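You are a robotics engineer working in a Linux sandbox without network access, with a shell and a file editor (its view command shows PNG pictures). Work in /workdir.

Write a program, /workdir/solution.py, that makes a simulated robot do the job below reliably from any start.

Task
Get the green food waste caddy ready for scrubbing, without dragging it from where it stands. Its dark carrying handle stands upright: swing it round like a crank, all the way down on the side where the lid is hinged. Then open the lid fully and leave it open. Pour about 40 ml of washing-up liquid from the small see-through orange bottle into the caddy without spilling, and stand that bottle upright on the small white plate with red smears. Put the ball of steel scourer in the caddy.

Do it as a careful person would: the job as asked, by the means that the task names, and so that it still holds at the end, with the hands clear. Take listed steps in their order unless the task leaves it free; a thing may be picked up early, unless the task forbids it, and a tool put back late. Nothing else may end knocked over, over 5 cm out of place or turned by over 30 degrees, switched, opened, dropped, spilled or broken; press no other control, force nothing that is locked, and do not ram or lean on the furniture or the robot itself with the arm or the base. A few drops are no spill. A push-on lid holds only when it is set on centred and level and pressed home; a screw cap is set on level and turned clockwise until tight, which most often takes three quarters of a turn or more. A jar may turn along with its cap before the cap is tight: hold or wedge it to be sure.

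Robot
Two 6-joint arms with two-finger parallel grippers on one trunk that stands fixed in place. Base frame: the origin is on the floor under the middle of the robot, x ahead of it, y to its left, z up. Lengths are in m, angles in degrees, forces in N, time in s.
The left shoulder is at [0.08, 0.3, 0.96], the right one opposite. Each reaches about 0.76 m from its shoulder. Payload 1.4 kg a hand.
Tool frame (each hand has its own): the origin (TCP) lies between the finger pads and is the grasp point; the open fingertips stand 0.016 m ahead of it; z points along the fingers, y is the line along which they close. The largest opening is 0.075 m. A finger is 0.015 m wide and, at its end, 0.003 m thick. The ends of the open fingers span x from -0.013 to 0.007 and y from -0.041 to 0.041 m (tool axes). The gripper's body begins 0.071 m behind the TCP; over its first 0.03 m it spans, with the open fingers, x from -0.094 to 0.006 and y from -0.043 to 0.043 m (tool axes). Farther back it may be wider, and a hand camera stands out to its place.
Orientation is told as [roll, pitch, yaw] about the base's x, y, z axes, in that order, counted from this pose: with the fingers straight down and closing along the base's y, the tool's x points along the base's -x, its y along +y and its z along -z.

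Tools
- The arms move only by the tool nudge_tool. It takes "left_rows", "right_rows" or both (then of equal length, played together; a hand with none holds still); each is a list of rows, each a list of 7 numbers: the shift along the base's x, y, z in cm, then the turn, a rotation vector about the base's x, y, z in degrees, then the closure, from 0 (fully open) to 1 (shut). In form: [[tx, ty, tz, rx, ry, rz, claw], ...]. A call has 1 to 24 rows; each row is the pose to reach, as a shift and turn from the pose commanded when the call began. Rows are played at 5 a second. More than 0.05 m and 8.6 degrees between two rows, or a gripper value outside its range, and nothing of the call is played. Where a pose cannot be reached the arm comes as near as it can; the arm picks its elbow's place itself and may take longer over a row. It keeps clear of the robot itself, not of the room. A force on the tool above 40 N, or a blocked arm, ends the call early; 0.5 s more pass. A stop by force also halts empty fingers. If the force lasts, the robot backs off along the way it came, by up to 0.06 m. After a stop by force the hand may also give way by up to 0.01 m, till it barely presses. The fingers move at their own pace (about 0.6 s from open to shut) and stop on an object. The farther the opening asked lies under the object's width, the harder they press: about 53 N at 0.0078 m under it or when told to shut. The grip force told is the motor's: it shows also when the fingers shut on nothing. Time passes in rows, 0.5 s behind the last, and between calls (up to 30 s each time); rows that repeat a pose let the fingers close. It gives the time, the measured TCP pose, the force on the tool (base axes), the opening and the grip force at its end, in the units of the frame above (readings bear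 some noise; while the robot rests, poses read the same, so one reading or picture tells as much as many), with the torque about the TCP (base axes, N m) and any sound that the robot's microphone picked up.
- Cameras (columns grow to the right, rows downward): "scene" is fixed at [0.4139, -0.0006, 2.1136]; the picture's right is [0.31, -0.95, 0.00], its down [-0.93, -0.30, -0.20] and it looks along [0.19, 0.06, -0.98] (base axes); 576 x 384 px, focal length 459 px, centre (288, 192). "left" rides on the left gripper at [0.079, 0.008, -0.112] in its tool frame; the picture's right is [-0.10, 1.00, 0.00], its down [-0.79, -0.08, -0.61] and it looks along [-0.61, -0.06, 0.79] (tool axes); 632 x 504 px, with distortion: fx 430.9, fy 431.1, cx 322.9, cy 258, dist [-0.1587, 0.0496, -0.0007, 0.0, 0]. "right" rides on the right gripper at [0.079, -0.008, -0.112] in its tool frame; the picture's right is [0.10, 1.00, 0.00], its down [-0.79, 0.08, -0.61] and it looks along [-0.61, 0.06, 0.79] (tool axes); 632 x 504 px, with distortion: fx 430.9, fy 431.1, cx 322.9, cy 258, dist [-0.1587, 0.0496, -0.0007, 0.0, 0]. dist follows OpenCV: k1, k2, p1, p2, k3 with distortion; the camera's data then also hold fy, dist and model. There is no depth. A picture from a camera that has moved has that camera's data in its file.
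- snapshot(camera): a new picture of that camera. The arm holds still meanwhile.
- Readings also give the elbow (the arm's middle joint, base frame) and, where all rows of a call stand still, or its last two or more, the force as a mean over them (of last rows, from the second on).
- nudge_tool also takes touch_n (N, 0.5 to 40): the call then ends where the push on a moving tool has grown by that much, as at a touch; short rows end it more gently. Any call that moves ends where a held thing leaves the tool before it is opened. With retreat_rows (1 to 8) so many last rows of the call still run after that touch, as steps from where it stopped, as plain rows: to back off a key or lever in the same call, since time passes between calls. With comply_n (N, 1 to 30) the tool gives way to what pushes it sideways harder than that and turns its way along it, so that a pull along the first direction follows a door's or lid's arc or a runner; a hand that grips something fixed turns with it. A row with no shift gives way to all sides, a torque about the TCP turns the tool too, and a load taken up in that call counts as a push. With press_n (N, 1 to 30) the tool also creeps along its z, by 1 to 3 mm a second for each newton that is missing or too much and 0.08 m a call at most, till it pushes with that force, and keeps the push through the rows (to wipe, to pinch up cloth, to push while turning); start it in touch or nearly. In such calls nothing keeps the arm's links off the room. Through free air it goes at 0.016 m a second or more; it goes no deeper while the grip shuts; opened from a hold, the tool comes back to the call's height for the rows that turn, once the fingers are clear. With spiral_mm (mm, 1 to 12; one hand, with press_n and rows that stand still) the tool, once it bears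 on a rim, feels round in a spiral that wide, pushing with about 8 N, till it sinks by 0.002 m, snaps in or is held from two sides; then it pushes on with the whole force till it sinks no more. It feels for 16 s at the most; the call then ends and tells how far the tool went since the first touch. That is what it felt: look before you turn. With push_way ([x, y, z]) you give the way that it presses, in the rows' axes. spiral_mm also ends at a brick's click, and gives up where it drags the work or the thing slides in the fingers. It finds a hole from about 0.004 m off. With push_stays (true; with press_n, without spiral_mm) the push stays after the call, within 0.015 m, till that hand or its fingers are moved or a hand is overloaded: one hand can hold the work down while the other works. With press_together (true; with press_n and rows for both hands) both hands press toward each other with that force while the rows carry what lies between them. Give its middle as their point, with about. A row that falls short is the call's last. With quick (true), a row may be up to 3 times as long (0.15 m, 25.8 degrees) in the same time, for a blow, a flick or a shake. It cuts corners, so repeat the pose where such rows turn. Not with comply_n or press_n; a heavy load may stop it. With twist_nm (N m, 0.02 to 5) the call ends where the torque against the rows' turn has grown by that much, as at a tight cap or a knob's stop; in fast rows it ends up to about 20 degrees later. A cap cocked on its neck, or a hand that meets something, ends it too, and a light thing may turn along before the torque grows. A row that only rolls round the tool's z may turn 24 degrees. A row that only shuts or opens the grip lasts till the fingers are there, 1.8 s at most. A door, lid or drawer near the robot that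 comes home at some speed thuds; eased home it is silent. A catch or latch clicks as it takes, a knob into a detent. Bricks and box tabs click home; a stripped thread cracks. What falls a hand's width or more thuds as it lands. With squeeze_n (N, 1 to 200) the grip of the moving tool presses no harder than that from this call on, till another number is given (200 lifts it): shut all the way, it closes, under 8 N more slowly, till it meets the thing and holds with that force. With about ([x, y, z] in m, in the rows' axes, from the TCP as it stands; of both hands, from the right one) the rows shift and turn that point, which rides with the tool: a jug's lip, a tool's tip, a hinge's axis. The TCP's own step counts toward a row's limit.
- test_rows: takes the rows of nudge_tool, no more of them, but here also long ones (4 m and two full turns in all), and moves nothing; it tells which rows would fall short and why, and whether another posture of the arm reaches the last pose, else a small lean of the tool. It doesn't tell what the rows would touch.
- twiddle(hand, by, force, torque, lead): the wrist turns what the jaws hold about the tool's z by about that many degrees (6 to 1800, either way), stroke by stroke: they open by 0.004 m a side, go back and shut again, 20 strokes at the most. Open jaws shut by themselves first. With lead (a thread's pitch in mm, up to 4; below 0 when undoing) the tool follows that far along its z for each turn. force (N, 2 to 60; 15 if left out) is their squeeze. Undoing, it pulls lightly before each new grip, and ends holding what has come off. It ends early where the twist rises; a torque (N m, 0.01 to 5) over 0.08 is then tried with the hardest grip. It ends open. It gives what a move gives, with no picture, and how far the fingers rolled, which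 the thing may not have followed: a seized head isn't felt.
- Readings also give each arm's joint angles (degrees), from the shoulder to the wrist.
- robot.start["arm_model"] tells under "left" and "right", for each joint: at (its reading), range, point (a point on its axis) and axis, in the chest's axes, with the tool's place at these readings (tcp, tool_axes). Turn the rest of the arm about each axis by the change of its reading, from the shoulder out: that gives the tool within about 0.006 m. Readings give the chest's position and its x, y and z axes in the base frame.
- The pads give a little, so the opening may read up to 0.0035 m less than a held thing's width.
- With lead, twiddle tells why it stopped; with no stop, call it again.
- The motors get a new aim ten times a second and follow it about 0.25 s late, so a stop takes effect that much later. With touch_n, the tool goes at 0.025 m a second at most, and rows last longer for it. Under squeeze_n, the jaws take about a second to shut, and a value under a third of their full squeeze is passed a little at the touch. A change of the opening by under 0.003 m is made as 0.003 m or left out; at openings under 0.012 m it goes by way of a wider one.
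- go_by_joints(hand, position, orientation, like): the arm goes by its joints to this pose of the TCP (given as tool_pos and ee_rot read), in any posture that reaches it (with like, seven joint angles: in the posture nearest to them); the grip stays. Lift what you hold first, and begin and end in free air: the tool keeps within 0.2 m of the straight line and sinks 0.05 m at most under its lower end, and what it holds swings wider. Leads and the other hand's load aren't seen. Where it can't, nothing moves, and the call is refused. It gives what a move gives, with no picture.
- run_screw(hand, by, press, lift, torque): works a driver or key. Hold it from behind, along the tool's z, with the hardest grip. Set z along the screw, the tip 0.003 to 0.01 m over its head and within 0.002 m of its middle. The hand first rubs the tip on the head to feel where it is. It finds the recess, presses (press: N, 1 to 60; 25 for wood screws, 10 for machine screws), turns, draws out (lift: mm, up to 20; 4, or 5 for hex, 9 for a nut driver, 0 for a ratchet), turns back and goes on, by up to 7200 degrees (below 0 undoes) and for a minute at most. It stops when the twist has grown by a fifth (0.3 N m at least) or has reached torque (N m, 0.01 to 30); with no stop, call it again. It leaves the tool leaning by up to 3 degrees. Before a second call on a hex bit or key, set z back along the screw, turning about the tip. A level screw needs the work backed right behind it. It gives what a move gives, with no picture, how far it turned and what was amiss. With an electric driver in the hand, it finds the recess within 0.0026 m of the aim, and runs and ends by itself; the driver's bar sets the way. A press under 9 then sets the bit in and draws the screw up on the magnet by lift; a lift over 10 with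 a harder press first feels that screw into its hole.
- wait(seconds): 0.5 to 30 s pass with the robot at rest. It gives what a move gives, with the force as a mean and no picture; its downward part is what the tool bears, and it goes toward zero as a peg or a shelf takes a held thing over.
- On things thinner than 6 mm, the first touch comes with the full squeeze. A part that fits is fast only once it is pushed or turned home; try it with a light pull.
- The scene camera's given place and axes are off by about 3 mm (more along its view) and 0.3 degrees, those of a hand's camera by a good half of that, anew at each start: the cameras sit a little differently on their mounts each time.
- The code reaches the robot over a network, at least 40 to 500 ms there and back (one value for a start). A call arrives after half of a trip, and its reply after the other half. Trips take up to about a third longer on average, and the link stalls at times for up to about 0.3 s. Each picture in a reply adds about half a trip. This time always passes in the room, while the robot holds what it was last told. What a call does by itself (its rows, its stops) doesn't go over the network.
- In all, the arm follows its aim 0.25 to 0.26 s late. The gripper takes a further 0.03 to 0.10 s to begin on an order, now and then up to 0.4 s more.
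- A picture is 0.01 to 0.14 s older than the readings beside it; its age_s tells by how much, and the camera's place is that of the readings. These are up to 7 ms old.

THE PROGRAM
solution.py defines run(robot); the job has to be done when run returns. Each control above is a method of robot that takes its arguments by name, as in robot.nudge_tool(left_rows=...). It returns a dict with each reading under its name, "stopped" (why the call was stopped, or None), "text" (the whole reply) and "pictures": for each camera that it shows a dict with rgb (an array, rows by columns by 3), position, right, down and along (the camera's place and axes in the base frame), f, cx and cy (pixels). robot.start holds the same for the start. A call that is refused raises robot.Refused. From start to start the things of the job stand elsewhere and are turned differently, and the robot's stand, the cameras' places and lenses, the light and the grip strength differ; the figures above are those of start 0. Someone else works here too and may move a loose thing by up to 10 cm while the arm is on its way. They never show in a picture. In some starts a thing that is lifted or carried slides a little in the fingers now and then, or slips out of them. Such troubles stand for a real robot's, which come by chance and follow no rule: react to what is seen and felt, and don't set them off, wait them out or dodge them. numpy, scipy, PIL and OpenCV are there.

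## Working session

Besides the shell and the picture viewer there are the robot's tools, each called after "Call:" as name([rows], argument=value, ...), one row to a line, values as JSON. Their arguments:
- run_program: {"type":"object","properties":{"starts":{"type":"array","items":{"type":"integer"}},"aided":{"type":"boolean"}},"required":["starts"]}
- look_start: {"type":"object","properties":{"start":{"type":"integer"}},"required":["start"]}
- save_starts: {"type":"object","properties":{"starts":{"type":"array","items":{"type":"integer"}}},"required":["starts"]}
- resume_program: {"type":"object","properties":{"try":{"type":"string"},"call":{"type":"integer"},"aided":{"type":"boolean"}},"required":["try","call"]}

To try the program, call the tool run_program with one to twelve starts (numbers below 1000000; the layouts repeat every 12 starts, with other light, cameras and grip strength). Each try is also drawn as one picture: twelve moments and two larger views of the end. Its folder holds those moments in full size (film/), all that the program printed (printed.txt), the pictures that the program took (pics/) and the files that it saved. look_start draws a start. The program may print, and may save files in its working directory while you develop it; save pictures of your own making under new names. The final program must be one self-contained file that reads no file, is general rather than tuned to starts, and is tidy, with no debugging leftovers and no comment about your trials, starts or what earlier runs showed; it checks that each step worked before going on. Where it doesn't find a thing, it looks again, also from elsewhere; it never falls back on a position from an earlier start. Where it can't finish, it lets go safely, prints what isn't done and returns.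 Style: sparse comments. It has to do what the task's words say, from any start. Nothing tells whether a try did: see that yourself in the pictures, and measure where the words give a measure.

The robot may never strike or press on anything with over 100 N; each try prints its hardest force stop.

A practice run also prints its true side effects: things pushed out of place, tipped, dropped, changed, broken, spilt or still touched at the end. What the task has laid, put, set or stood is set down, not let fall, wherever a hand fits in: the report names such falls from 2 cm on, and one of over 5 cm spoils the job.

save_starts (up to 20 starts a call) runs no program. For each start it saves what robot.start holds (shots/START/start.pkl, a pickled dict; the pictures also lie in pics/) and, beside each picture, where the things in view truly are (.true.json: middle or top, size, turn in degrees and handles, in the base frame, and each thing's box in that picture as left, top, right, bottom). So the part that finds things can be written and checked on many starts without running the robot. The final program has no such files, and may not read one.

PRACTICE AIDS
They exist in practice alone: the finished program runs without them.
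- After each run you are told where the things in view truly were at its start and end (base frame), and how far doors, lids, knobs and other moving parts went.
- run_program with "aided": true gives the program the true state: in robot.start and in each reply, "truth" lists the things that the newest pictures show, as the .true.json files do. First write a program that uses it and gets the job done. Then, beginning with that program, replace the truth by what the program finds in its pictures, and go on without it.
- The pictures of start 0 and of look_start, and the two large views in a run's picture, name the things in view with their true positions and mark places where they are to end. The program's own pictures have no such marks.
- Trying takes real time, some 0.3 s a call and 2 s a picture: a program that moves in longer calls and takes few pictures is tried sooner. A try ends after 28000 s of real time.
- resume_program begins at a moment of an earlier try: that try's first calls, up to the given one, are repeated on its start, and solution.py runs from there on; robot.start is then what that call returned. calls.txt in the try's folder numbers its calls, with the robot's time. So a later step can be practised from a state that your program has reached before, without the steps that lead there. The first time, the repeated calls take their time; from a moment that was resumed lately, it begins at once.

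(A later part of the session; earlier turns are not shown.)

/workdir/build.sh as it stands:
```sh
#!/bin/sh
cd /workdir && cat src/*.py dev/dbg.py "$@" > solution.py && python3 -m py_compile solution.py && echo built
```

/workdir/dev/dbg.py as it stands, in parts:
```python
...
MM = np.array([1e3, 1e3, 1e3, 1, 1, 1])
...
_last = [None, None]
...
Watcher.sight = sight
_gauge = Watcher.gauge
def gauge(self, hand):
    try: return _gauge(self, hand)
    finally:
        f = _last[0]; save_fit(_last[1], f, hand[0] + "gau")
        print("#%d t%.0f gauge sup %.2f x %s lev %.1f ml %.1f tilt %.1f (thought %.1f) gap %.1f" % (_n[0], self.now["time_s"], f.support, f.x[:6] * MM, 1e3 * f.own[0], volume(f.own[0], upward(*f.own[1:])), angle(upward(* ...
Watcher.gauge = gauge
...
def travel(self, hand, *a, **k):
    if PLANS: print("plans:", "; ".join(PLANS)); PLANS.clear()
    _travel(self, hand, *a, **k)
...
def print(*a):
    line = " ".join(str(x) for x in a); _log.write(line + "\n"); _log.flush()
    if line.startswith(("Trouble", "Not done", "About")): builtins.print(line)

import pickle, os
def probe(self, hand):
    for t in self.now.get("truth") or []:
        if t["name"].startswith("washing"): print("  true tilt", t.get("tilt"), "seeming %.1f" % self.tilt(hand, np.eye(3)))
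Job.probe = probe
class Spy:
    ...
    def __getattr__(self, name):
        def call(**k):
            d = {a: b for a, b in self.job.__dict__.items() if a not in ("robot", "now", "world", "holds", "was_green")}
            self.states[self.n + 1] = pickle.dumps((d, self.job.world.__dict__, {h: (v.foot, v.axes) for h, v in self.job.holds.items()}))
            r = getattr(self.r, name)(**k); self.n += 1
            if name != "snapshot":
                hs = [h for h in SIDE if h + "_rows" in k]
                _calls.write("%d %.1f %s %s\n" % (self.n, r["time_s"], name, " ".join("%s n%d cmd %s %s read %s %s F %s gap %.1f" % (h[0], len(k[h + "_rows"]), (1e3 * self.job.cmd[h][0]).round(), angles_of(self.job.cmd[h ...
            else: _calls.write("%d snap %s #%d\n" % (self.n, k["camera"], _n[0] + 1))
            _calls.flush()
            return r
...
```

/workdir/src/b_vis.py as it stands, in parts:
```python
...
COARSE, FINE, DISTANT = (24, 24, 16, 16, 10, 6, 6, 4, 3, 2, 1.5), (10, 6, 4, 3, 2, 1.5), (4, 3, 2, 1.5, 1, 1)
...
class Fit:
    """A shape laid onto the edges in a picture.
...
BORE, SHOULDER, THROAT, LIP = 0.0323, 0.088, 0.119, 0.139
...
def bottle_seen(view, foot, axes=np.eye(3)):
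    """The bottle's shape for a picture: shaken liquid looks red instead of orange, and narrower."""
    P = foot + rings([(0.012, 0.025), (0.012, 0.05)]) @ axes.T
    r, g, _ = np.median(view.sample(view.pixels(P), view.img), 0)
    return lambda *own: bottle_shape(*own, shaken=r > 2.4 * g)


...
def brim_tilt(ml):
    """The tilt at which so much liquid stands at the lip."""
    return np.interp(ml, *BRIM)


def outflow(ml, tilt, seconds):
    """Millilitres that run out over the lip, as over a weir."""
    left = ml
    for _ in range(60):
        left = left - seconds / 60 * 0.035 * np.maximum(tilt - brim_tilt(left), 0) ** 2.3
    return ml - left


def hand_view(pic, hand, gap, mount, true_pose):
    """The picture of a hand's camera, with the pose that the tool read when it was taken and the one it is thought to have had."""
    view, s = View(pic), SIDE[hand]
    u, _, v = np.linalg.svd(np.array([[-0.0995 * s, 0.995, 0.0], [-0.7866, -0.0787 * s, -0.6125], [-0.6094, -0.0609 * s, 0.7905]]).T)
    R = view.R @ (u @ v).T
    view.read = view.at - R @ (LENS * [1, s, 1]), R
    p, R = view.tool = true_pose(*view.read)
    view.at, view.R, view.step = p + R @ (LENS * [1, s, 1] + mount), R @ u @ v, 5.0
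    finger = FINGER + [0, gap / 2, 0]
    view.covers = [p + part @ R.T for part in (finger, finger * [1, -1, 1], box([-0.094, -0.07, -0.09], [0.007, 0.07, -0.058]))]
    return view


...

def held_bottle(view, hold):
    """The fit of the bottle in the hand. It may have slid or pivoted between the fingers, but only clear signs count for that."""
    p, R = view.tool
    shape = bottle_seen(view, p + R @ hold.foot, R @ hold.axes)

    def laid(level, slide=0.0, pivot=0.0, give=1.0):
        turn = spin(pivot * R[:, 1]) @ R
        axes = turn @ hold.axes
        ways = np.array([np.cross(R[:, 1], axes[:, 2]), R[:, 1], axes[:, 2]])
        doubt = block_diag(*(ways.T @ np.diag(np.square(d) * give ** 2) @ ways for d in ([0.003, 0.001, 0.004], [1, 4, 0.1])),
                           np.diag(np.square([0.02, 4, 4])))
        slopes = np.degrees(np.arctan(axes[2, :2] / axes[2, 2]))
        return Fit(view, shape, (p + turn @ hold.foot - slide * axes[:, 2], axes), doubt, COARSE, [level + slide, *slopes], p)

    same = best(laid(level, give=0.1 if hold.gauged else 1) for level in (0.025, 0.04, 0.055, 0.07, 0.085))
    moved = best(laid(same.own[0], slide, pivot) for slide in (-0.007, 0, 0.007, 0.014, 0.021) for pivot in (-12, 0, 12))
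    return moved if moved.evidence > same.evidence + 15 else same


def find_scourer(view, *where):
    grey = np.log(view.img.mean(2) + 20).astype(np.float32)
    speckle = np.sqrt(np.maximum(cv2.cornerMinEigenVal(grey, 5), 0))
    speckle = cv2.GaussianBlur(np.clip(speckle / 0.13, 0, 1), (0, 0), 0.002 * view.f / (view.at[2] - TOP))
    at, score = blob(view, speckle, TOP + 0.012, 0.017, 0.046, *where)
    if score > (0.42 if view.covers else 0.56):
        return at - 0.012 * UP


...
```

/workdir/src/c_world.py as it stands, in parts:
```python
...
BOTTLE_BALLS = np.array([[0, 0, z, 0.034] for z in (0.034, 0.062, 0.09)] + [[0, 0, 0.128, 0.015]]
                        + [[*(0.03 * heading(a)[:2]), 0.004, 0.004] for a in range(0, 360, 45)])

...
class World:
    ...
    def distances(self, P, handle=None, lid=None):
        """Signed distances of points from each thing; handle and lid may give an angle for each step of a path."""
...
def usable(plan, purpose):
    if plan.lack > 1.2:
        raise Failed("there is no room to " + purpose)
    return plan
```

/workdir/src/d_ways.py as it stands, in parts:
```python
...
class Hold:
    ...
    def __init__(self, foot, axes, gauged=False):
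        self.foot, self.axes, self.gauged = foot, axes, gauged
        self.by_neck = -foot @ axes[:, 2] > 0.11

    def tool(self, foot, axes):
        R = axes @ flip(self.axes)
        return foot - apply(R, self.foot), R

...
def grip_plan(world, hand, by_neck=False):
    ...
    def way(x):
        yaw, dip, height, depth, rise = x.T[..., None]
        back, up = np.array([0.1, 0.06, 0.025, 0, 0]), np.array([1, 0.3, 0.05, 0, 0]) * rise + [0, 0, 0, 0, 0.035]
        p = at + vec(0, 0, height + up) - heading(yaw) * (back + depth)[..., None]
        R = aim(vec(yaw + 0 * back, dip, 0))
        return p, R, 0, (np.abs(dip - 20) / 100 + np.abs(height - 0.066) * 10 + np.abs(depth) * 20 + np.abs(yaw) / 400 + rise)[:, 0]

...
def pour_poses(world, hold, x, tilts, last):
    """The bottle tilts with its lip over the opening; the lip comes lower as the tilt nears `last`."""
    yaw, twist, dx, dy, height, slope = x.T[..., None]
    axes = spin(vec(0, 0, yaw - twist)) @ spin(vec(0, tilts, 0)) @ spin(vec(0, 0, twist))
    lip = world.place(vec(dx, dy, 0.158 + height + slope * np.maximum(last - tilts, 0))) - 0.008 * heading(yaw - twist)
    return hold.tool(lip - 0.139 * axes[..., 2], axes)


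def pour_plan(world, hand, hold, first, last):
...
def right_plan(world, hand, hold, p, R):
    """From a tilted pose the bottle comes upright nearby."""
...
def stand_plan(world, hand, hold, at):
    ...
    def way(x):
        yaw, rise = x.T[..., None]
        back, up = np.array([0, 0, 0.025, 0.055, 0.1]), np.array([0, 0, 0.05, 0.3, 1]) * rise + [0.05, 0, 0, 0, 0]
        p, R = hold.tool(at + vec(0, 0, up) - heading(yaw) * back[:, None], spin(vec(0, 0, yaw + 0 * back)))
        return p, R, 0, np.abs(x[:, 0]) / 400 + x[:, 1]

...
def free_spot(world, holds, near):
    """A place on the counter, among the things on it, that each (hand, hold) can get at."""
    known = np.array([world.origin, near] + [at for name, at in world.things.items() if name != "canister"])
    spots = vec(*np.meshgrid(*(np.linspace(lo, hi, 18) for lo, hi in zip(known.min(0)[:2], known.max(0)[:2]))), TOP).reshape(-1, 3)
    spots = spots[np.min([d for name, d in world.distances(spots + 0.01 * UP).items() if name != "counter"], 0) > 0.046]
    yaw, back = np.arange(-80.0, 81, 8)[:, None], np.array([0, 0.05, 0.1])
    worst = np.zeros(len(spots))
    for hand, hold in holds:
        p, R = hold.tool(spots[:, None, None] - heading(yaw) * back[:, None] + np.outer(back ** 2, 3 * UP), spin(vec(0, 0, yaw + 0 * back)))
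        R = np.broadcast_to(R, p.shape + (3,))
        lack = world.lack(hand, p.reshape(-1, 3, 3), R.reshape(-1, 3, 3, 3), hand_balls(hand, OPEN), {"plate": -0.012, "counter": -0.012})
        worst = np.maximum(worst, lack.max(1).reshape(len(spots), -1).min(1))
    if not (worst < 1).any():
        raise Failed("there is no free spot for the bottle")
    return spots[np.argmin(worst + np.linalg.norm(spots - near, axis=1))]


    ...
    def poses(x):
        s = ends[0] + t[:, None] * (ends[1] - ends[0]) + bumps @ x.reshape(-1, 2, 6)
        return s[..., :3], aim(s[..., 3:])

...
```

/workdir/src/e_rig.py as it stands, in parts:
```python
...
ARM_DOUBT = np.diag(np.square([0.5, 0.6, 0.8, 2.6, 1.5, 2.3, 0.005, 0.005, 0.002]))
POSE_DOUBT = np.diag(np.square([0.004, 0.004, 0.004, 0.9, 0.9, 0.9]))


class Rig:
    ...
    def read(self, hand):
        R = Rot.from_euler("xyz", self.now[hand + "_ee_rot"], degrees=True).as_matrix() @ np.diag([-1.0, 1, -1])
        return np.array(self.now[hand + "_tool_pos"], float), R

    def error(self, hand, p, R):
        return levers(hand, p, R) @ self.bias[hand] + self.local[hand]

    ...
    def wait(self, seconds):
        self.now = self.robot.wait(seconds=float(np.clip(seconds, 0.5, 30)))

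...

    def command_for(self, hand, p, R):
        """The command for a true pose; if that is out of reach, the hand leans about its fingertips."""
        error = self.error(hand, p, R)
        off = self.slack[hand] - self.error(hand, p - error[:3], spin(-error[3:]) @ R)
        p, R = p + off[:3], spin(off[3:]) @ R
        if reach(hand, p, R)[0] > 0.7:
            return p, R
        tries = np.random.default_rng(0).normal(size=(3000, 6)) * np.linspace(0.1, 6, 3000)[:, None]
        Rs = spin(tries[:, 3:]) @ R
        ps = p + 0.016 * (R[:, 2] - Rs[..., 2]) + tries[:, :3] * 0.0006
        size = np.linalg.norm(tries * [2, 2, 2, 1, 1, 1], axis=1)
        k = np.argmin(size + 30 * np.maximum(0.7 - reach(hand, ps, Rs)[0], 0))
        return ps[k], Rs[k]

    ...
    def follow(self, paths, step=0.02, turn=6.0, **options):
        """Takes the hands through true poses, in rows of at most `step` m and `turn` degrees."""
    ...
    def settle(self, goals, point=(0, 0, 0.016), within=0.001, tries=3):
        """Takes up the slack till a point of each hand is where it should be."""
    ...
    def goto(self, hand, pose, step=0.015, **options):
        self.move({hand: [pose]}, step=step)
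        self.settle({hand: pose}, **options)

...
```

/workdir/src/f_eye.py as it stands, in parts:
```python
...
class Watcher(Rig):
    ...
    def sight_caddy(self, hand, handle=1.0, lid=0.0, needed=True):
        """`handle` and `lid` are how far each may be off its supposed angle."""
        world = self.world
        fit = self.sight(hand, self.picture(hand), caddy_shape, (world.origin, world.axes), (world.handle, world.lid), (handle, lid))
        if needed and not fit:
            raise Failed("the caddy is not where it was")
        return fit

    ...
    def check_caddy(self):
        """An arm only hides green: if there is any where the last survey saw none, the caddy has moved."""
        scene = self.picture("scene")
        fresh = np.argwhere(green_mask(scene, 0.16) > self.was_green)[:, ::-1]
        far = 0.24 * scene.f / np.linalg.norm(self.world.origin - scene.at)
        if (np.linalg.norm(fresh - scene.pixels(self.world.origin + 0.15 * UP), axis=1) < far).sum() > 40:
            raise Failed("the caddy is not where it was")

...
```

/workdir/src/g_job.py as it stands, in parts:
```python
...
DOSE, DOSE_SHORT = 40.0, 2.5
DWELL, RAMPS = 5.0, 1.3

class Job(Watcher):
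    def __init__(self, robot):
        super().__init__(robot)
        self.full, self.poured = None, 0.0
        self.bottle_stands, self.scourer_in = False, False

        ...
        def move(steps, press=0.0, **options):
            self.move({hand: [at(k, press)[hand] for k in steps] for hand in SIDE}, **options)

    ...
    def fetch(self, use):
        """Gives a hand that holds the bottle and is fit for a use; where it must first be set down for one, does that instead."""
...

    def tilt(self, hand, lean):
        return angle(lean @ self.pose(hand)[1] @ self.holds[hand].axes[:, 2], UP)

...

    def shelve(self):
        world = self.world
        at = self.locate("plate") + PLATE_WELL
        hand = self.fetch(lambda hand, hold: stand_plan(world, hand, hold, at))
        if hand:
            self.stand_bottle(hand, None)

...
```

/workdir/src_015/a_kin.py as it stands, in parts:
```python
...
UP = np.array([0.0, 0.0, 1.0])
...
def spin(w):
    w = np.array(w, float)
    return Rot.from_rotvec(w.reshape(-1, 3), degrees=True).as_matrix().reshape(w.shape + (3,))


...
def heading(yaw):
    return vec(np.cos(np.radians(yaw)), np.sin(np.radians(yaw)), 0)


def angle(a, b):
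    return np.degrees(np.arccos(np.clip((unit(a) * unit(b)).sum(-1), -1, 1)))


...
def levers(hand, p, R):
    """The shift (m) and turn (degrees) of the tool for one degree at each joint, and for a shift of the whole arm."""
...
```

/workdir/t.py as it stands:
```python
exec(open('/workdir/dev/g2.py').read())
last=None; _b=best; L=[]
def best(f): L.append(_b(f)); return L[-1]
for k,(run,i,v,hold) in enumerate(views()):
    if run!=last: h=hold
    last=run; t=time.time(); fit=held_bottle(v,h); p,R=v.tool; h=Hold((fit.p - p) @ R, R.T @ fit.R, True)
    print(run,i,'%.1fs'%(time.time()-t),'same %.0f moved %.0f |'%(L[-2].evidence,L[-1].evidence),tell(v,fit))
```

View /workdir/m.png

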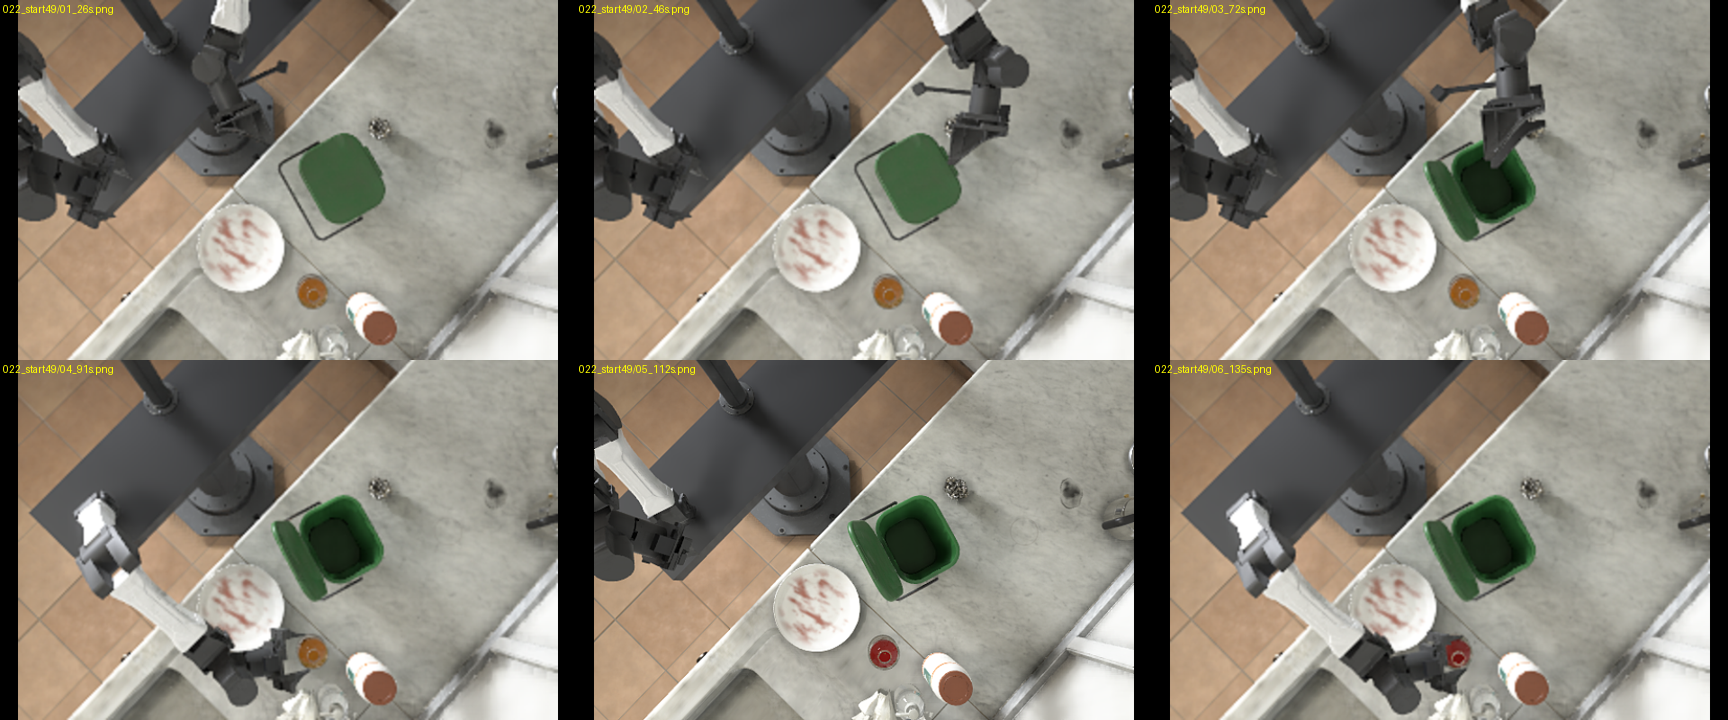

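```bash
cd /workdir && cp -r src src_022 && python3 - <<'E'
def sub(f,a,b):
    s=open(f).read(); assert s.count(a)==1,(f,a,s.count(a)); open(f,'w').write(s.replace(a,b))
f='src/b_vis.py'
s=open(f).read()
i=s.index("def held_bottle"); j=s.index("def find_scourer")
s=s[:i]+'''def held_bottle(view, hold):
    """The fit of the bottle in the hand. It may have slid or pivoted between the fingers, but only clear signs count for that."""
    p, R = view.tool
    pose = p + R @ hold.foot, R @ hold.axes
    shape = bottle_seen(view, *pose)

    def laid(foot, axes, level, slide=0.0, pivot=0.0, give=1.0):
        turn = spin(pivot * R[:, 1])
        axes = turn @ axes
        ways = np.array([np.cross(R[:, 1], axes[:, 2]), R[:, 1], axes[:, 2]])
        blocks = (ways.T @ np.diag(np.square(d)) @ ways for d in ([0.003 * give, 0.001, 0.004 * give], [1, 4 * give, 0.1]))
        own = [level + slide, *np.degrees(np.arctan(axes[2, :2] / axes[2, 2]))]
        return Fit(view, shape, (p + turn @ (foot - p) - slide * axes[:, 2], axes), block_diag(*blocks, np.diag([0.02, 4, 4]) ** 2), COARSE, own, p)

    fit = best(laid(*pose, level, give=0.07 if hold.gauged else 1) for level in (0.025, 0.04, 0.055, 0.07, 0.085))
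    for margin in (18 * hold.gauged, 2, 2):
        moved = best(laid(fit.p, fit.R, fit.own[0], slide, pivot) for slide in (-0.007, 0, 0.007, 0.015) for pivot in (-10, 0, 10))
        if moved.evidence <= fit.evidence + max(margin, 2):
            break
        fit = moved
    return fit


'''+s[j:]
i=s.index("def outflow"); j=s.index("def hand_view")
s=s[:i]+'''def outflow(ml, course):
    """Millilitres that run out over the lip, as over a weir, in a course of (tilt, seconds)."""
    left = ml
    for tilt, seconds in course:
        for _ in range(20):
            left = left - seconds / 20 * 0.33 * np.maximum(tilt - brim_tilt(left), 0) ** 2
    return ml - left


'''+s[j:]
open(f,'w').write(s)

sub('src/c_world.py',"[[*(0.03 * heading(a)[:2]), 0.004, 0.004] for a","[[*(0.03 * heading(a)[:2]), -0.01, 0.004] for a")
f='src/d_ways.py'
sub(f,"rise + [0, 0, 0, 0, 0.035]","rise + [0, 0, 0, 0, 0.055]")
sub(f,"rise + [0.05, 0, 0, 0, 0]","rise + [0.06, 0, 0, 0, 0]")
sub(f,'''    spots = spots[np.min([d for name, d in world.distances(spots + 0.01 * UP).items() if name != "counter"], 0) > 0.046]
''','''    room = world.distances(spots[:, None] + np.outer([0.01, 0.06, 0.11, 0.16], UP))
    spots = spots[np.min([d for name, d in room.items() if name != "counter"], (0, 2)) > 0.056]
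''')
f='src/e_rig.py'
sub(f,'''POSE_DOUBT = np.diag(np.square([0.004, 0.004, 0.004, 0.9, 0.9, 0.9]))
''','''POSE_DOUBT = np.diag(np.square([0.004, 0.004, 0.004, 0.9, 0.9, 0.9]))
GIVE = np.array([0, 90, 90, 730, 730, 4500])
''')
sub(f,'''    def command_for(self, hand, p, R):
''','''    def sag(self, hand, p, R):
        """How the joints give under the bottle's weight."""
        L = levers(hand, p, R)[:, :6]
        return -L @ (GIVE * L[2]) * (hand in self.holds)

    def command_for(self, hand, p, R):
''')
sub(f,"off = self.slack[hand] - self.error(","off = self.slack[hand] - self.sag(hand, p, R) - self.error(")

f='src/g_job.py'
s=open(f).read()
i=s.index("    def tilt(self"); j=s.index("    def shelve")
s=s[:i]+'''    def tilt(self, hand, lean=np.eye(3)):
        return angle(lean @ self.pose(hand)[1] @ self.holds[hand].axes[:, 2], UP)

    def tally(self, hand):
        """Reads the level, and books what has run out since the bottle was last tipped."""
        self.wait(2)
        ml, lean = self.gauge(hand)
        if self.tipped_with:
            self.poured, self.tipped_with = self.poured + self.tipped_with - ml, None
        return ml, lean

    def tip(self, hand, tilted, lean, ml, want):
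        """Creeps up to the tilt at which a portion runs out and stays till it should have; gives the course of the tilt."""
        tilts = np.arange(50, 100, 0.1)
        peak = np.interp(want, outflow(ml, [(tilts, DWELL)]), tilts) - self.late
        asked, course = peak - 7 + self.tilt(hand) - self.tilt(hand, lean), []
        self.move({hand: tilted(*np.linspace(self.tilt(hand), asked, 5)[1:])}, turn=3)
        self.tipped_with = ml
        for _ in range(14):
            asked += np.clip(0.8 * (peak - self.tilt(hand, lean)), 0, 3)
            began = self.now["time_s"]
            self.move({hand: tilted(asked)}, turn=4)
            course.append((self.tilt(hand, lean) + self.late, self.now["time_s"] - began))
            if outflow(ml, course + [(course[-1][0], 1.2 * course[-1][1])]) > want:
                break
        self.probe(hand, lean, course)
        return course + [(course[-1][0], 0.7 * course[-1][1])]

    def pour(self):
        """Pours in portions; the level, read with the bottle upright after each, tells how freely it runs."""
        world = self.world
        hand = self.fetch(lambda hand, hold: pour_plan(world, hand, hold, 48, 84))
        if not hand:
            return
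        ml, _ = self.tally(hand)
        first, last = brim_tilt(ml) - 25, brim_tilt(ml + self.poured - DOSE) + 3
        hold = self.holds[hand]
        plan = usable(pour_plan(world, hand, hold, first, last), "pour")

        def tilted(*tilts):
            p, R = pour_poses(world, self.holds[hand], plan.x[None], np.minimum(tilts, last + 9), last)
            return list(zip(p[0], R[0]))

        upright = usable(right_plan(world, hand, hold, *tilted(first)[0]), "right the bottle").poses()[-1]
        self.travel(hand, upright)
        self.settle({hand: upright}, within=0.006, tries=1)
        ml, lean = self.tally(hand)
        share = 0.4
        for _ in range(7):
            due = DOSE - self.poured
            if due < DOSE_SHORT:
                return
            self.goto(hand, tilted(first)[0], within=0.006, tries=1)
            self.check_caddy()
            self.probe(hand, lean, "upright")
            if hand not in self.sighted:
                self.sight_caddy(hand, needed=False)
            self.goto(hand, tilted(first)[0], within=0.004, tries=2)
            self.wait(1)
            _, lean = self.gauge(hand)
            self.probe(hand, lean, "tilted")
            if np.linalg.norm(self.holds[hand].lip - hold.lip) > 0.005:
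                return self.move({hand: [upright]}, turn=4)
            try:
                course = self.tip(hand, tilted, lean, ml, min(due, max(due * share, 12)))
            finally:
                self.follow({hand: tilted(*np.linspace(max(self.tilt(hand) - 6, first), first, 5))}, turn=4)
            self.wait(1)
            self.move({hand: [upright]}, turn=4)
            before, (ml, lean) = ml, self.tally(hand)
            offsets = np.arange(-2.5, 8, 0.1)
            self.late += np.interp(before - ml, outflow(before, [(tilt + offsets, seconds) for tilt, seconds in course]) + 0.01 * offsets, offsets)
            share = 0.75 if before - ml > 3 else share
            print("round: due %.1f model %.1f got %.1f ml %.1f brim %.1f late %.1f poured %.1f" % (due, outflow(before, course), before - ml, before, brim_tilt(before), self.late, self.poured))

'''+s[j:]
s=s.replace("DWELL, RAMPS = 5.0, 1.3","DWELL = 4.0")
s=s.replace("self.full, self.poured = None, 0.0","self.poured, self.tipped_with, self.late = 0.0, None, 0.0")
open(f,'w').write(s)
sub('src/d_ways.py',"        self.by_neck = -foot","        self.lip = foot + LIP * axes[:, 2]\n        self.by_neck = -foot")

f='dev/dbg.py'
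s=open(f).read()
i=s.index("def probe"); j=s.index("Job.probe")
s=s[:i]+'''def probe(self, hand, lean, what):
    true = [t.get("tilt") for t in self.now.get("truth") or [] if t["name"].startswith("washing")]
    print("  probe true", true, "seeming %.1f leaned %.1f" % (self.tilt(hand), self.tilt(hand, lean)), what if isinstance(what, str) else "course " + " ".join("%.1f/%.1f" % c for c in what))
'''+s[j:]
s=s.replace('''    try: return _gauge(self, hand)
    finally:
        f = _last[0]; save''','''    try: return _gauge(self, hand)
    finally:
        f = _held[0]; save''').replace("_gauge = Watcher.gauge",'''_held = [None]; _hb = held_bottle
def held_bottle(*a):
    _held[0] = _hb(*a); return _held[0]
_gauge = Watcher.gauge''')
s=s.replace('''gauge sup %.2f x %s lev''','''gauge sup %.2f tcp %s lev''').replace("f.support, f.x[:6] * MM, 1e3 * f.own[0], volume","f.support, np.r_[1e3 * (f.pivot - f.p) @ f.R, np.degrees(np.arcsin(-f.R[:, 2] @ _last[1].tool[1][:, 2]))], 1e3 * f.own[0], volume")
s=s.replace("(v.foot, v.axes)","(v.foot, v.axes, v.gauged)")
open(f,'w').write(s)
E
python3 t.py; cat dev/feas.py
```

```text
020_start48 102 2.2s same 91 moved 91 | ev 91 sup 0.65 tcp [ 0.8 -0.2 84.8] dip 18.1 ml 285.2 tilt 40.5 lean -2.3
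020_start48 108 2.3s same 103 moved 103 | ev 103 sup 0.69 tcp [ 0.8 -0.4 84.7] dip 18.1 ml 285.5 tilt 42.3 lean -2.7
020_start48 117 2.2s same 111 moved 127 | ev 111 sup 0.72 tcp [ 0.8 -0.3 84.7] dip 18.0 ml 220.9 tilt 42.2 lean -3.0
020_start48 121 2.1s same 93 moved 101 | ev 93 sup 0.68 tcp [ 0.8 -0.8 84.8] dip 18.1 ml 219.8 tilt 3.3 lean 0.6
020_start49 095 3.4s same 70 moved 70 | ev 70 sup 0.63 tcp [-1.1 -0.8 64.8] dip 21.6 ml 234.6 tilt 2.2 lean -0.4
022_start49 126 3.6s same 66 moved 66 | ev 66 sup 0.60 tcp [ 1.6 -0.2 76.8] dip 19.4 ml 236.2 tilt 6.6 lean 0.8
022_start49 134 5.3s same 86 moved 88 | ev 86 sup 0.67 tcp [ 2.3  0.2 79.4] dip 41.1 ml 235.5 tilt 20.9 lean 2.1
022_start49 138 2.1s same 103 moved 117 | ev 103 sup 0.68 tcp [ 2.3  0.1 79.4] dip 41.1 ml 237.9 tilt 57.2 lean 1.8
022_start49 151 2.0s same 89 moved 89 | ev 89 sup 0.69 tcp [ 2.3  0.2 79.4] dip 41.0 ml 154.2 tilt 24.1 lean 2.1
022_start49 159 5.2s same 103 moved 102 | ev 103 sup 0.74 tcp [ 3.9 -0.  90.6] dip 29.2 ml 152.2 tilt 3.1 lean 0.7
022_start49 174 2.2s same 106 moved 107 | ev 106 sup 0.75 tcp [ 3.9 -0.  90.6] dip 29.2 ml 152.1 tilt 3.6 lean 0.7
015_start11 097 2.2s same 98 moved 98 | ev 98 sup 0.76 tcp [ 0.3  0.5 63.9] dip 19.4 ml 230.4 tilt 2.6 lean -2.8
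015_start11 104 2.2s same 67 moved 66 | ev 67 sup 0.59 tcp [ 0.4  0.  63.9] dip 19.3 ml 232.2 tilt 46.3 lean -1.7
015_start11 114 2.0s same 64 moved 64 | ev 64 sup 0.59 tcp [ 0.5  0.  63.9] dip 19.3 ml 226.1 tilt 47.6 lean -1.6
015_start11 140 2.0s same 68 moved 67 | ev 68 sup 0.67 tcp [ 0.5 -0.  63.9] dip 19.2 ml 207.2 tilt 48.4 lean -1.2
015_start11 146 2.0s same 111 moved 110 | ev 111 sup 0.81 tcp [ 0.5 -0.1 63.9] dip 19.2 ml 201.9 tilt 1.2 lean -1.7
import sys,time
exec(''.join(open(f'/workdir/src/{f}.py').read() for f in ('a_kin','c_world','d_ways')))
np.set_printoptions(precision=3,suppress=True,linewidth=200)
L=[(.691,.137,-39,.638,-.152,.454,-.181,.516,.335),(.527,.021,163,.65,-.192,.467,-.234,.511,.192),(.678,.025,119,.657,-.205,.459,-.243,.524,.172),(.544,.055,105,.659,-.207,.456,-.239,.569,.271),(.597,0,-118,.643,-.289,.448,-.252,.501,.257),(.516,.024,177,.588,-.332,.43,-.3,.395,.235),(.634,-.008,-54,.814,-.249,.597,-.284,.584,.192),(.629,.09,72,.603,-.241,.418,-.187,.544,.264),(.56,.049,29,.737,-.237,.539,-.237,.486,.272),(.507,-.014,155,.661,-.263,.489,-.278,.539,.193),(.505,.094,163,.599,-.195,.43,-.2,.48,.323),(.512,.016,-6,.587,-.231,.419,-.277,.492,.201)]
def mk(l):
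    w=World(); w.origin=np.array([l[0],l[1],TOP]); w.axes=spin([0,0,l[2]])
    b,pl,s=(np.array([l[i],l[i+1],TOP]) for i in (3,5,7))
    w.things={'bottle':b,'plate':pl,'scourer':s,'canister':b+[.12,.06,0]}
    w.back=max(l[0]+.15,l[3]+.1)
    for h in SIDE: w.arms[h]=np.array([[.19,.3*SIDE[h],1.17,.09],[.16,.3*SIDE[h],1.28,.09]])
    return w,b,pl,s
if __name__=='__main__':
  what=sys.argv[1]
  for i,l in enumerate(L):
    w,b,pl,s=mk(l); t=time.time(); print('--',i,l[:3])
    def show(n,p): print('  ',n,p.hand,'lack %.2f cost %.2f'%(p.lack,p.cost),p.x,'%.1fs'%(time.time()-t))
    if 'f' in what:
        for h in SIDE: show('fork',fork_plan(w,h,96))
        show('fork55',cheapest(fork_plan(w,h,55) for h in SIDE))
    w.handle=94.
    if 'h' in what:
        show('hook',cheapest(hook_plan(w,h) for h in SIDE))
        for h in SIDE: show('pinch',pinch_plan(w,h,SIDE[h]*np.sign(w.axes[1,0])))
    w.lid=108.
    if 'b' in what:
        for h in SIDE: show('grip',grip_plan(w,h))
        show('neck',grip_plan(w,'right',True)); del w.things['bottle']
        R=aim([0,20,0]); hold=Hold(np.array([0,0,-.066])@R,R.T)
        for h in SIDE: show('pour',pour_plan(w,h,hold,55,85)); show('stand',stand_plan(w,h,hold,pl+[0,0,.008]))
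    if 's' in what:
        show('pick',pick_plan(w,'left',s+[0,0,.012])); del w.things['scourer']; show('drop',drop_plan(w,'left'))
```

```bash
cd /workdir && ./build.sh
```

```text
built
```

Call:
run_program(starts=[52,53,56,57,58], aided=true)

```text
start 52: the program ran to its end; ended at 363 s after 197 calls; force stops 0; side effects: none; picture: runs/023_start52/film.png
truly, at the start (base frame, m): food waste caddy handle middle [0.597, -0.001, 1.105], turned to 0.0 degrees (shut -94.0, open 94.0); food waste caddy lid middle [0.596, 0.001, 1.065], turned to -0.0 degrees (shut 0.0, open 108.0); washing-up liquid bottle middle [0.643, -0.289, 0.969], turned -4.0 degrees; food waste caddy middle [0.597, 0.0, 0.979], turned -118.0 degrees; side plate middle [0.448, -0.252, 0.91], turned 177.0 degrees; steel scourer middle [0.501, 0.257, 0.912], turned 18.0 degrees; carafe middle [0.528, 0.215, 0.644], turned -90.0 degrees; left pan cupboard door middle [0.402, 0.484, 0.51], turned to 0.0 degrees (shut 0.0, open 108.0)
truly, at the end (base frame, m): food waste caddy handle middle [0.663, -0.036, 1.025], turned to -94.0 degrees (shut -94.0, open 94.0); food waste caddy lid middle [0.683, -0.046, 1.126], turned to 108.0 degrees (shut 0.0, open 108.0); washing-up liquid bottle middle [0.651, -0.279, 0.969], turned -26.0 degrees; food waste caddy middle [0.597, 0.0, 0.979], turned -118.0 degrees; side plate middle [0.448, -0.252, 0.91], turned 177.0 degrees; steel scourer middle [0.501, 0.257, 0.912], turned 18.0 degrees
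truly, parts that move: food waste caddy handle turns from -94 (shut) to 94 (open) degrees: 0 at the start, -94 to 0 on the way, -94 at the end; food waste caddy lid turns from 0 (shut) to 108 (open) degrees: -0 at the start, -0 to 108 on the way, 108 at the end; left pan cupboard door turns from 0 (shut) to 108 (open) degrees: 0 at the start, 0 to 0 on the way, 0 at the end; soap pump slides from 0 (shut) to 9 (open) mm: -0 at the start, -0 to -0 on the way, -0 at the end
Trouble: a move was stopped: stopped in row 10 (right hand): the held thing left the tool; the commanded pose is now the measured one
Not done: the washing-up liquid is not poured
Not done: the bottle is not on the plate
Not done: the scourer is not in the caddy
About 11 ml poured.

start 53: the program ran to its end; ended at 254 s after 169 calls; force stops 0; side effects: none; picture: runs/023_start53/film.png
truly, at the start (base frame, m): food waste caddy handle middle [0.515, 0.024, 1.105], turned to 0.0 degrees (shut -94.0, open 94.0); food waste caddy lid middle [0.516, 0.025, 1.065], turned to -0.0 degrees (shut 0.0, open 108.0); washing-up liquid bottle middle [0.588, -0.332, 0.969], turned 103.0 degrees; food waste caddy middle [0.516, 0.024, 0.979], turned 177.0 degrees; side plate middle [0.43, -0.3, 0.91], turned -90.0 degrees; steel scourer middle [0.395, 0.235, 0.912], turned 93.0 degrees
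truly, at the end (base frame, m): food waste caddy handle middle [0.511, -0.051, 1.025], turned to -94.0 degrees (shut -94.0, open 94.0); food waste caddy lid middle [0.51, -0.074, 1.126], turned to 108.0 degrees (shut 0.0, open 108.0); washing-up liquid bottle middle [0.434, -0.303, 0.976], turned 69.0 degrees; food waste caddy middle [0.516, 0.024, 0.979], turned 177.0 degrees; side plate middle [0.43, -0.3, 0.91], turned -90.0 degrees; steel scourer middle [0.543, 0.014, 0.916], turned 18.0 degrees
truly, parts that move: food waste caddy handle turns from -94 (shut) to 94 (open) degrees: 0 at the start, -94 to 0 on the way, -94 at the end; food waste caddy lid turns from 0 (shut) to 108 (open) degrees: -0 at the start, -0 to 108 on the way, 108 at the end; soap pump slides from 0 (shut) to 9 (open) mm: -0 at the start, -0 to -0 on the way, -0 at the end
About 40 ml poured.

start 56: the program ran to its end; ended at 379 s after 232 calls; force stops 0; side effects: none; picture: runs/023_start56/film.png
truly, at the start (base frame, m): food waste caddy handle middle [0.561, 0.049, 1.105], turned to 0.0 degrees (shut -94.0, open 94.0); food waste caddy lid middle [0.561, 0.048, 1.065], turned to -0.0 degrees (shut 0.0, open 108.0); washing-up liquid bottle middle [0.737, -0.237, 0.969], turned 89.0 degrees; food waste caddy middle [0.56, 0.049, 0.979], turned 29.0 degrees; side plate middle [0.539, -0.237, 0.91], turned -3.0 degrees; steel scourer middle [0.486, 0.272, 0.912], turned 178.0 degrees; carafe middle [0.628, 0.215, 0.644], turned -90.0 degrees; left pan cupboard door middle [0.502, 0.484, 0.51], turned to 0.0 degrees (shut 0.0, open 108.0)
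truly, at the end (base frame, m): food waste caddy handle middle [0.524, 0.115, 1.025], turned to -94.0 degrees (shut -94.0, open 94.0); food waste caddy lid middle [0.512, 0.134, 1.126], turned to 108.0 degrees (shut 0.0, open 108.0); washing-up liquid bottle middle [0.544, -0.237, 0.976], turned 49.0 degrees; food waste caddy middle [0.56, 0.049, 0.979], turned 29.0 degrees; side plate middle [0.539, -0.237, 0.91], turned -3.0 degrees; steel scourer middle [0.54, 0.044, 0.916], turned 166.0 degrees
truly, parts that move: food waste caddy handle turns from -94 (shut) to 94 (open) degrees: 0 at the start, -94 to 0 on the way, -94 at the end; food waste caddy lid turns from 0 (shut) to 108 (open) degrees: -0 at the start, -0 to 108 on the way, 108 at the end; left pan cupboard door turns from 0 (shut) to 108 (open) degrees: 0 at the start, 0 to 0 on the way, 0 at the end; soap pump slides from 0 (shut) to 9 (open) mm: -0 at the start, -0 to -0 on the way, -0 at the end
About 40 ml poured.

start 57: the program ran to its end; ended at 332 s after 182 calls; force stops 0; side effects: none; picture: runs/023_start57/film.png
truly, at the start (base frame, m): food waste caddy handle middle [0.506, -0.014, 1.105], turned to 0.0 degrees (shut -94.0, open 94.0); food waste caddy lid middle [0.508, -0.013, 1.065], turned to -0.0 degrees (shut 0.0, open 108.0); washing-up liquid bottle middle [0.661, -0.263, 0.969], turned 88.0 degrees; side plate middle [0.489, -0.278, 0.91], turned -173.0 degrees; steel scourer middle [0.539, 0.193, 0.912], turned -52.0 degrees; left pan cupboard door middle [0.402, 0.434, 0.51], turned to 0.0 degrees (shut 0.0, open 108.0); crumpled paper towel middle [0.751, -0.367, 0.918], its own corners [[0.705, -0.313, 0.9], [0.807, -0.404, 0.892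], [0.825, -0.369, 0.9], [0.715, -0.304, 0.902]], 55% lying open
truly, at the end (base frame, m): food waste caddy handle middle [0.474, -0.081, 1.025], turned to -94.0 degrees (shut -94.0, open 94.0); food waste caddy lid middle [0.465, -0.102, 1.126], turned to 108.0 degrees (shut 0.0, open 108.0); washing-up liquid bottle middle [0.654, -0.251, 0.969], turned 51.0 degrees; food waste caddy middle [0.507, -0.014, 0.979], turned 154.0 degrees; side plate middle [0.489, -0.278, 0.91], turned -173.0 degrees; steel scourer middle [0.539, 0.193, 0.912], turned -52.0 degrees
truly, parts that move: food waste caddy handle turns from -94 (shut) to 94 (open) degrees: 0 at the start, -94 to 0 on the way, -94 at the end; food waste caddy lid turns from 0 (shut) to 108 (open) degrees: -0 at the start, -0 to 108 on the way, 108 at the end; left pan cupboard door turns from 0 (shut) to 108 (open) degrees: 0 at the start, 0 to 0 on the way, 0 at the end; soap pump slides from 0 (shut) to 9 (open) mm: -0 at the start, -0 to -0 on the way, -0 at the end
Trouble: there is no free spot for the bottle
Trouble: there is no free spot for the bottle
Not done: the washing-up liquid is not poured
Not done: the bottle is not on the plate
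Not done: the scourer is not in the caddy
About 31 ml poured.

start 58: the program ran to its end; ended at 270 s after 179 calls; force stops 0; side effects: none; picture: runs/023_start58/film.png
truly, at the start (base frame, m): food waste caddy handle middle [0.504, 0.094, 1.105], turned to 0.0 degrees (shut -94.0, open 94.0); food waste caddy lid middle [0.505, 0.095, 1.065], turned to -0.0 degrees (shut 0.0, open 108.0); washing-up liquid bottle middle [0.599, -0.195, 0.969], turned 159.0 degrees; food waste caddy middle [0.505, 0.094, 0.979], turned 163.0 degrees; side plate middle [0.43, -0.2, 0.91], turned -90.0 degrees; steel scourer middle [0.48, 0.323, 0.912], turned 57.0 degrees
truly, at the end (base frame, m): food waste caddy handle middle [0.482, 0.023, 1.025], turned to -94.0 degrees (shut -94.0, open 94.0); food waste caddy lid middle [0.475, 0.001, 1.126], turned to 108.0 degrees (shut 0.0, open 108.0); washing-up liquid bottle middle [0.433, -0.197, 0.976], turned 114.0 degrees; food waste caddy middle [0.506, 0.094, 0.979], turned 162.0 degrees; side plate middle [0.43, -0.2, 0.91], turned -90.0 degrees; steel scourer middle [0.523, 0.08, 0.916], turned 56.0 degrees
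truly, parts that move: food waste caddy handle turns from -94 (shut) to 94 (open) degrees: 0 at the start, -94 to 0 on the way, -94 at the end; food waste caddy lid turns from 0 (shut) to 108 (open) degrees: -0 at the start, -0 to 108 on the way, 108 at the end; soap pump slides from 0 (shut) to 9 (open) mm: -0 at the start, -0 to -0 on the way, -0 at the end
About 40 ml poured.
```

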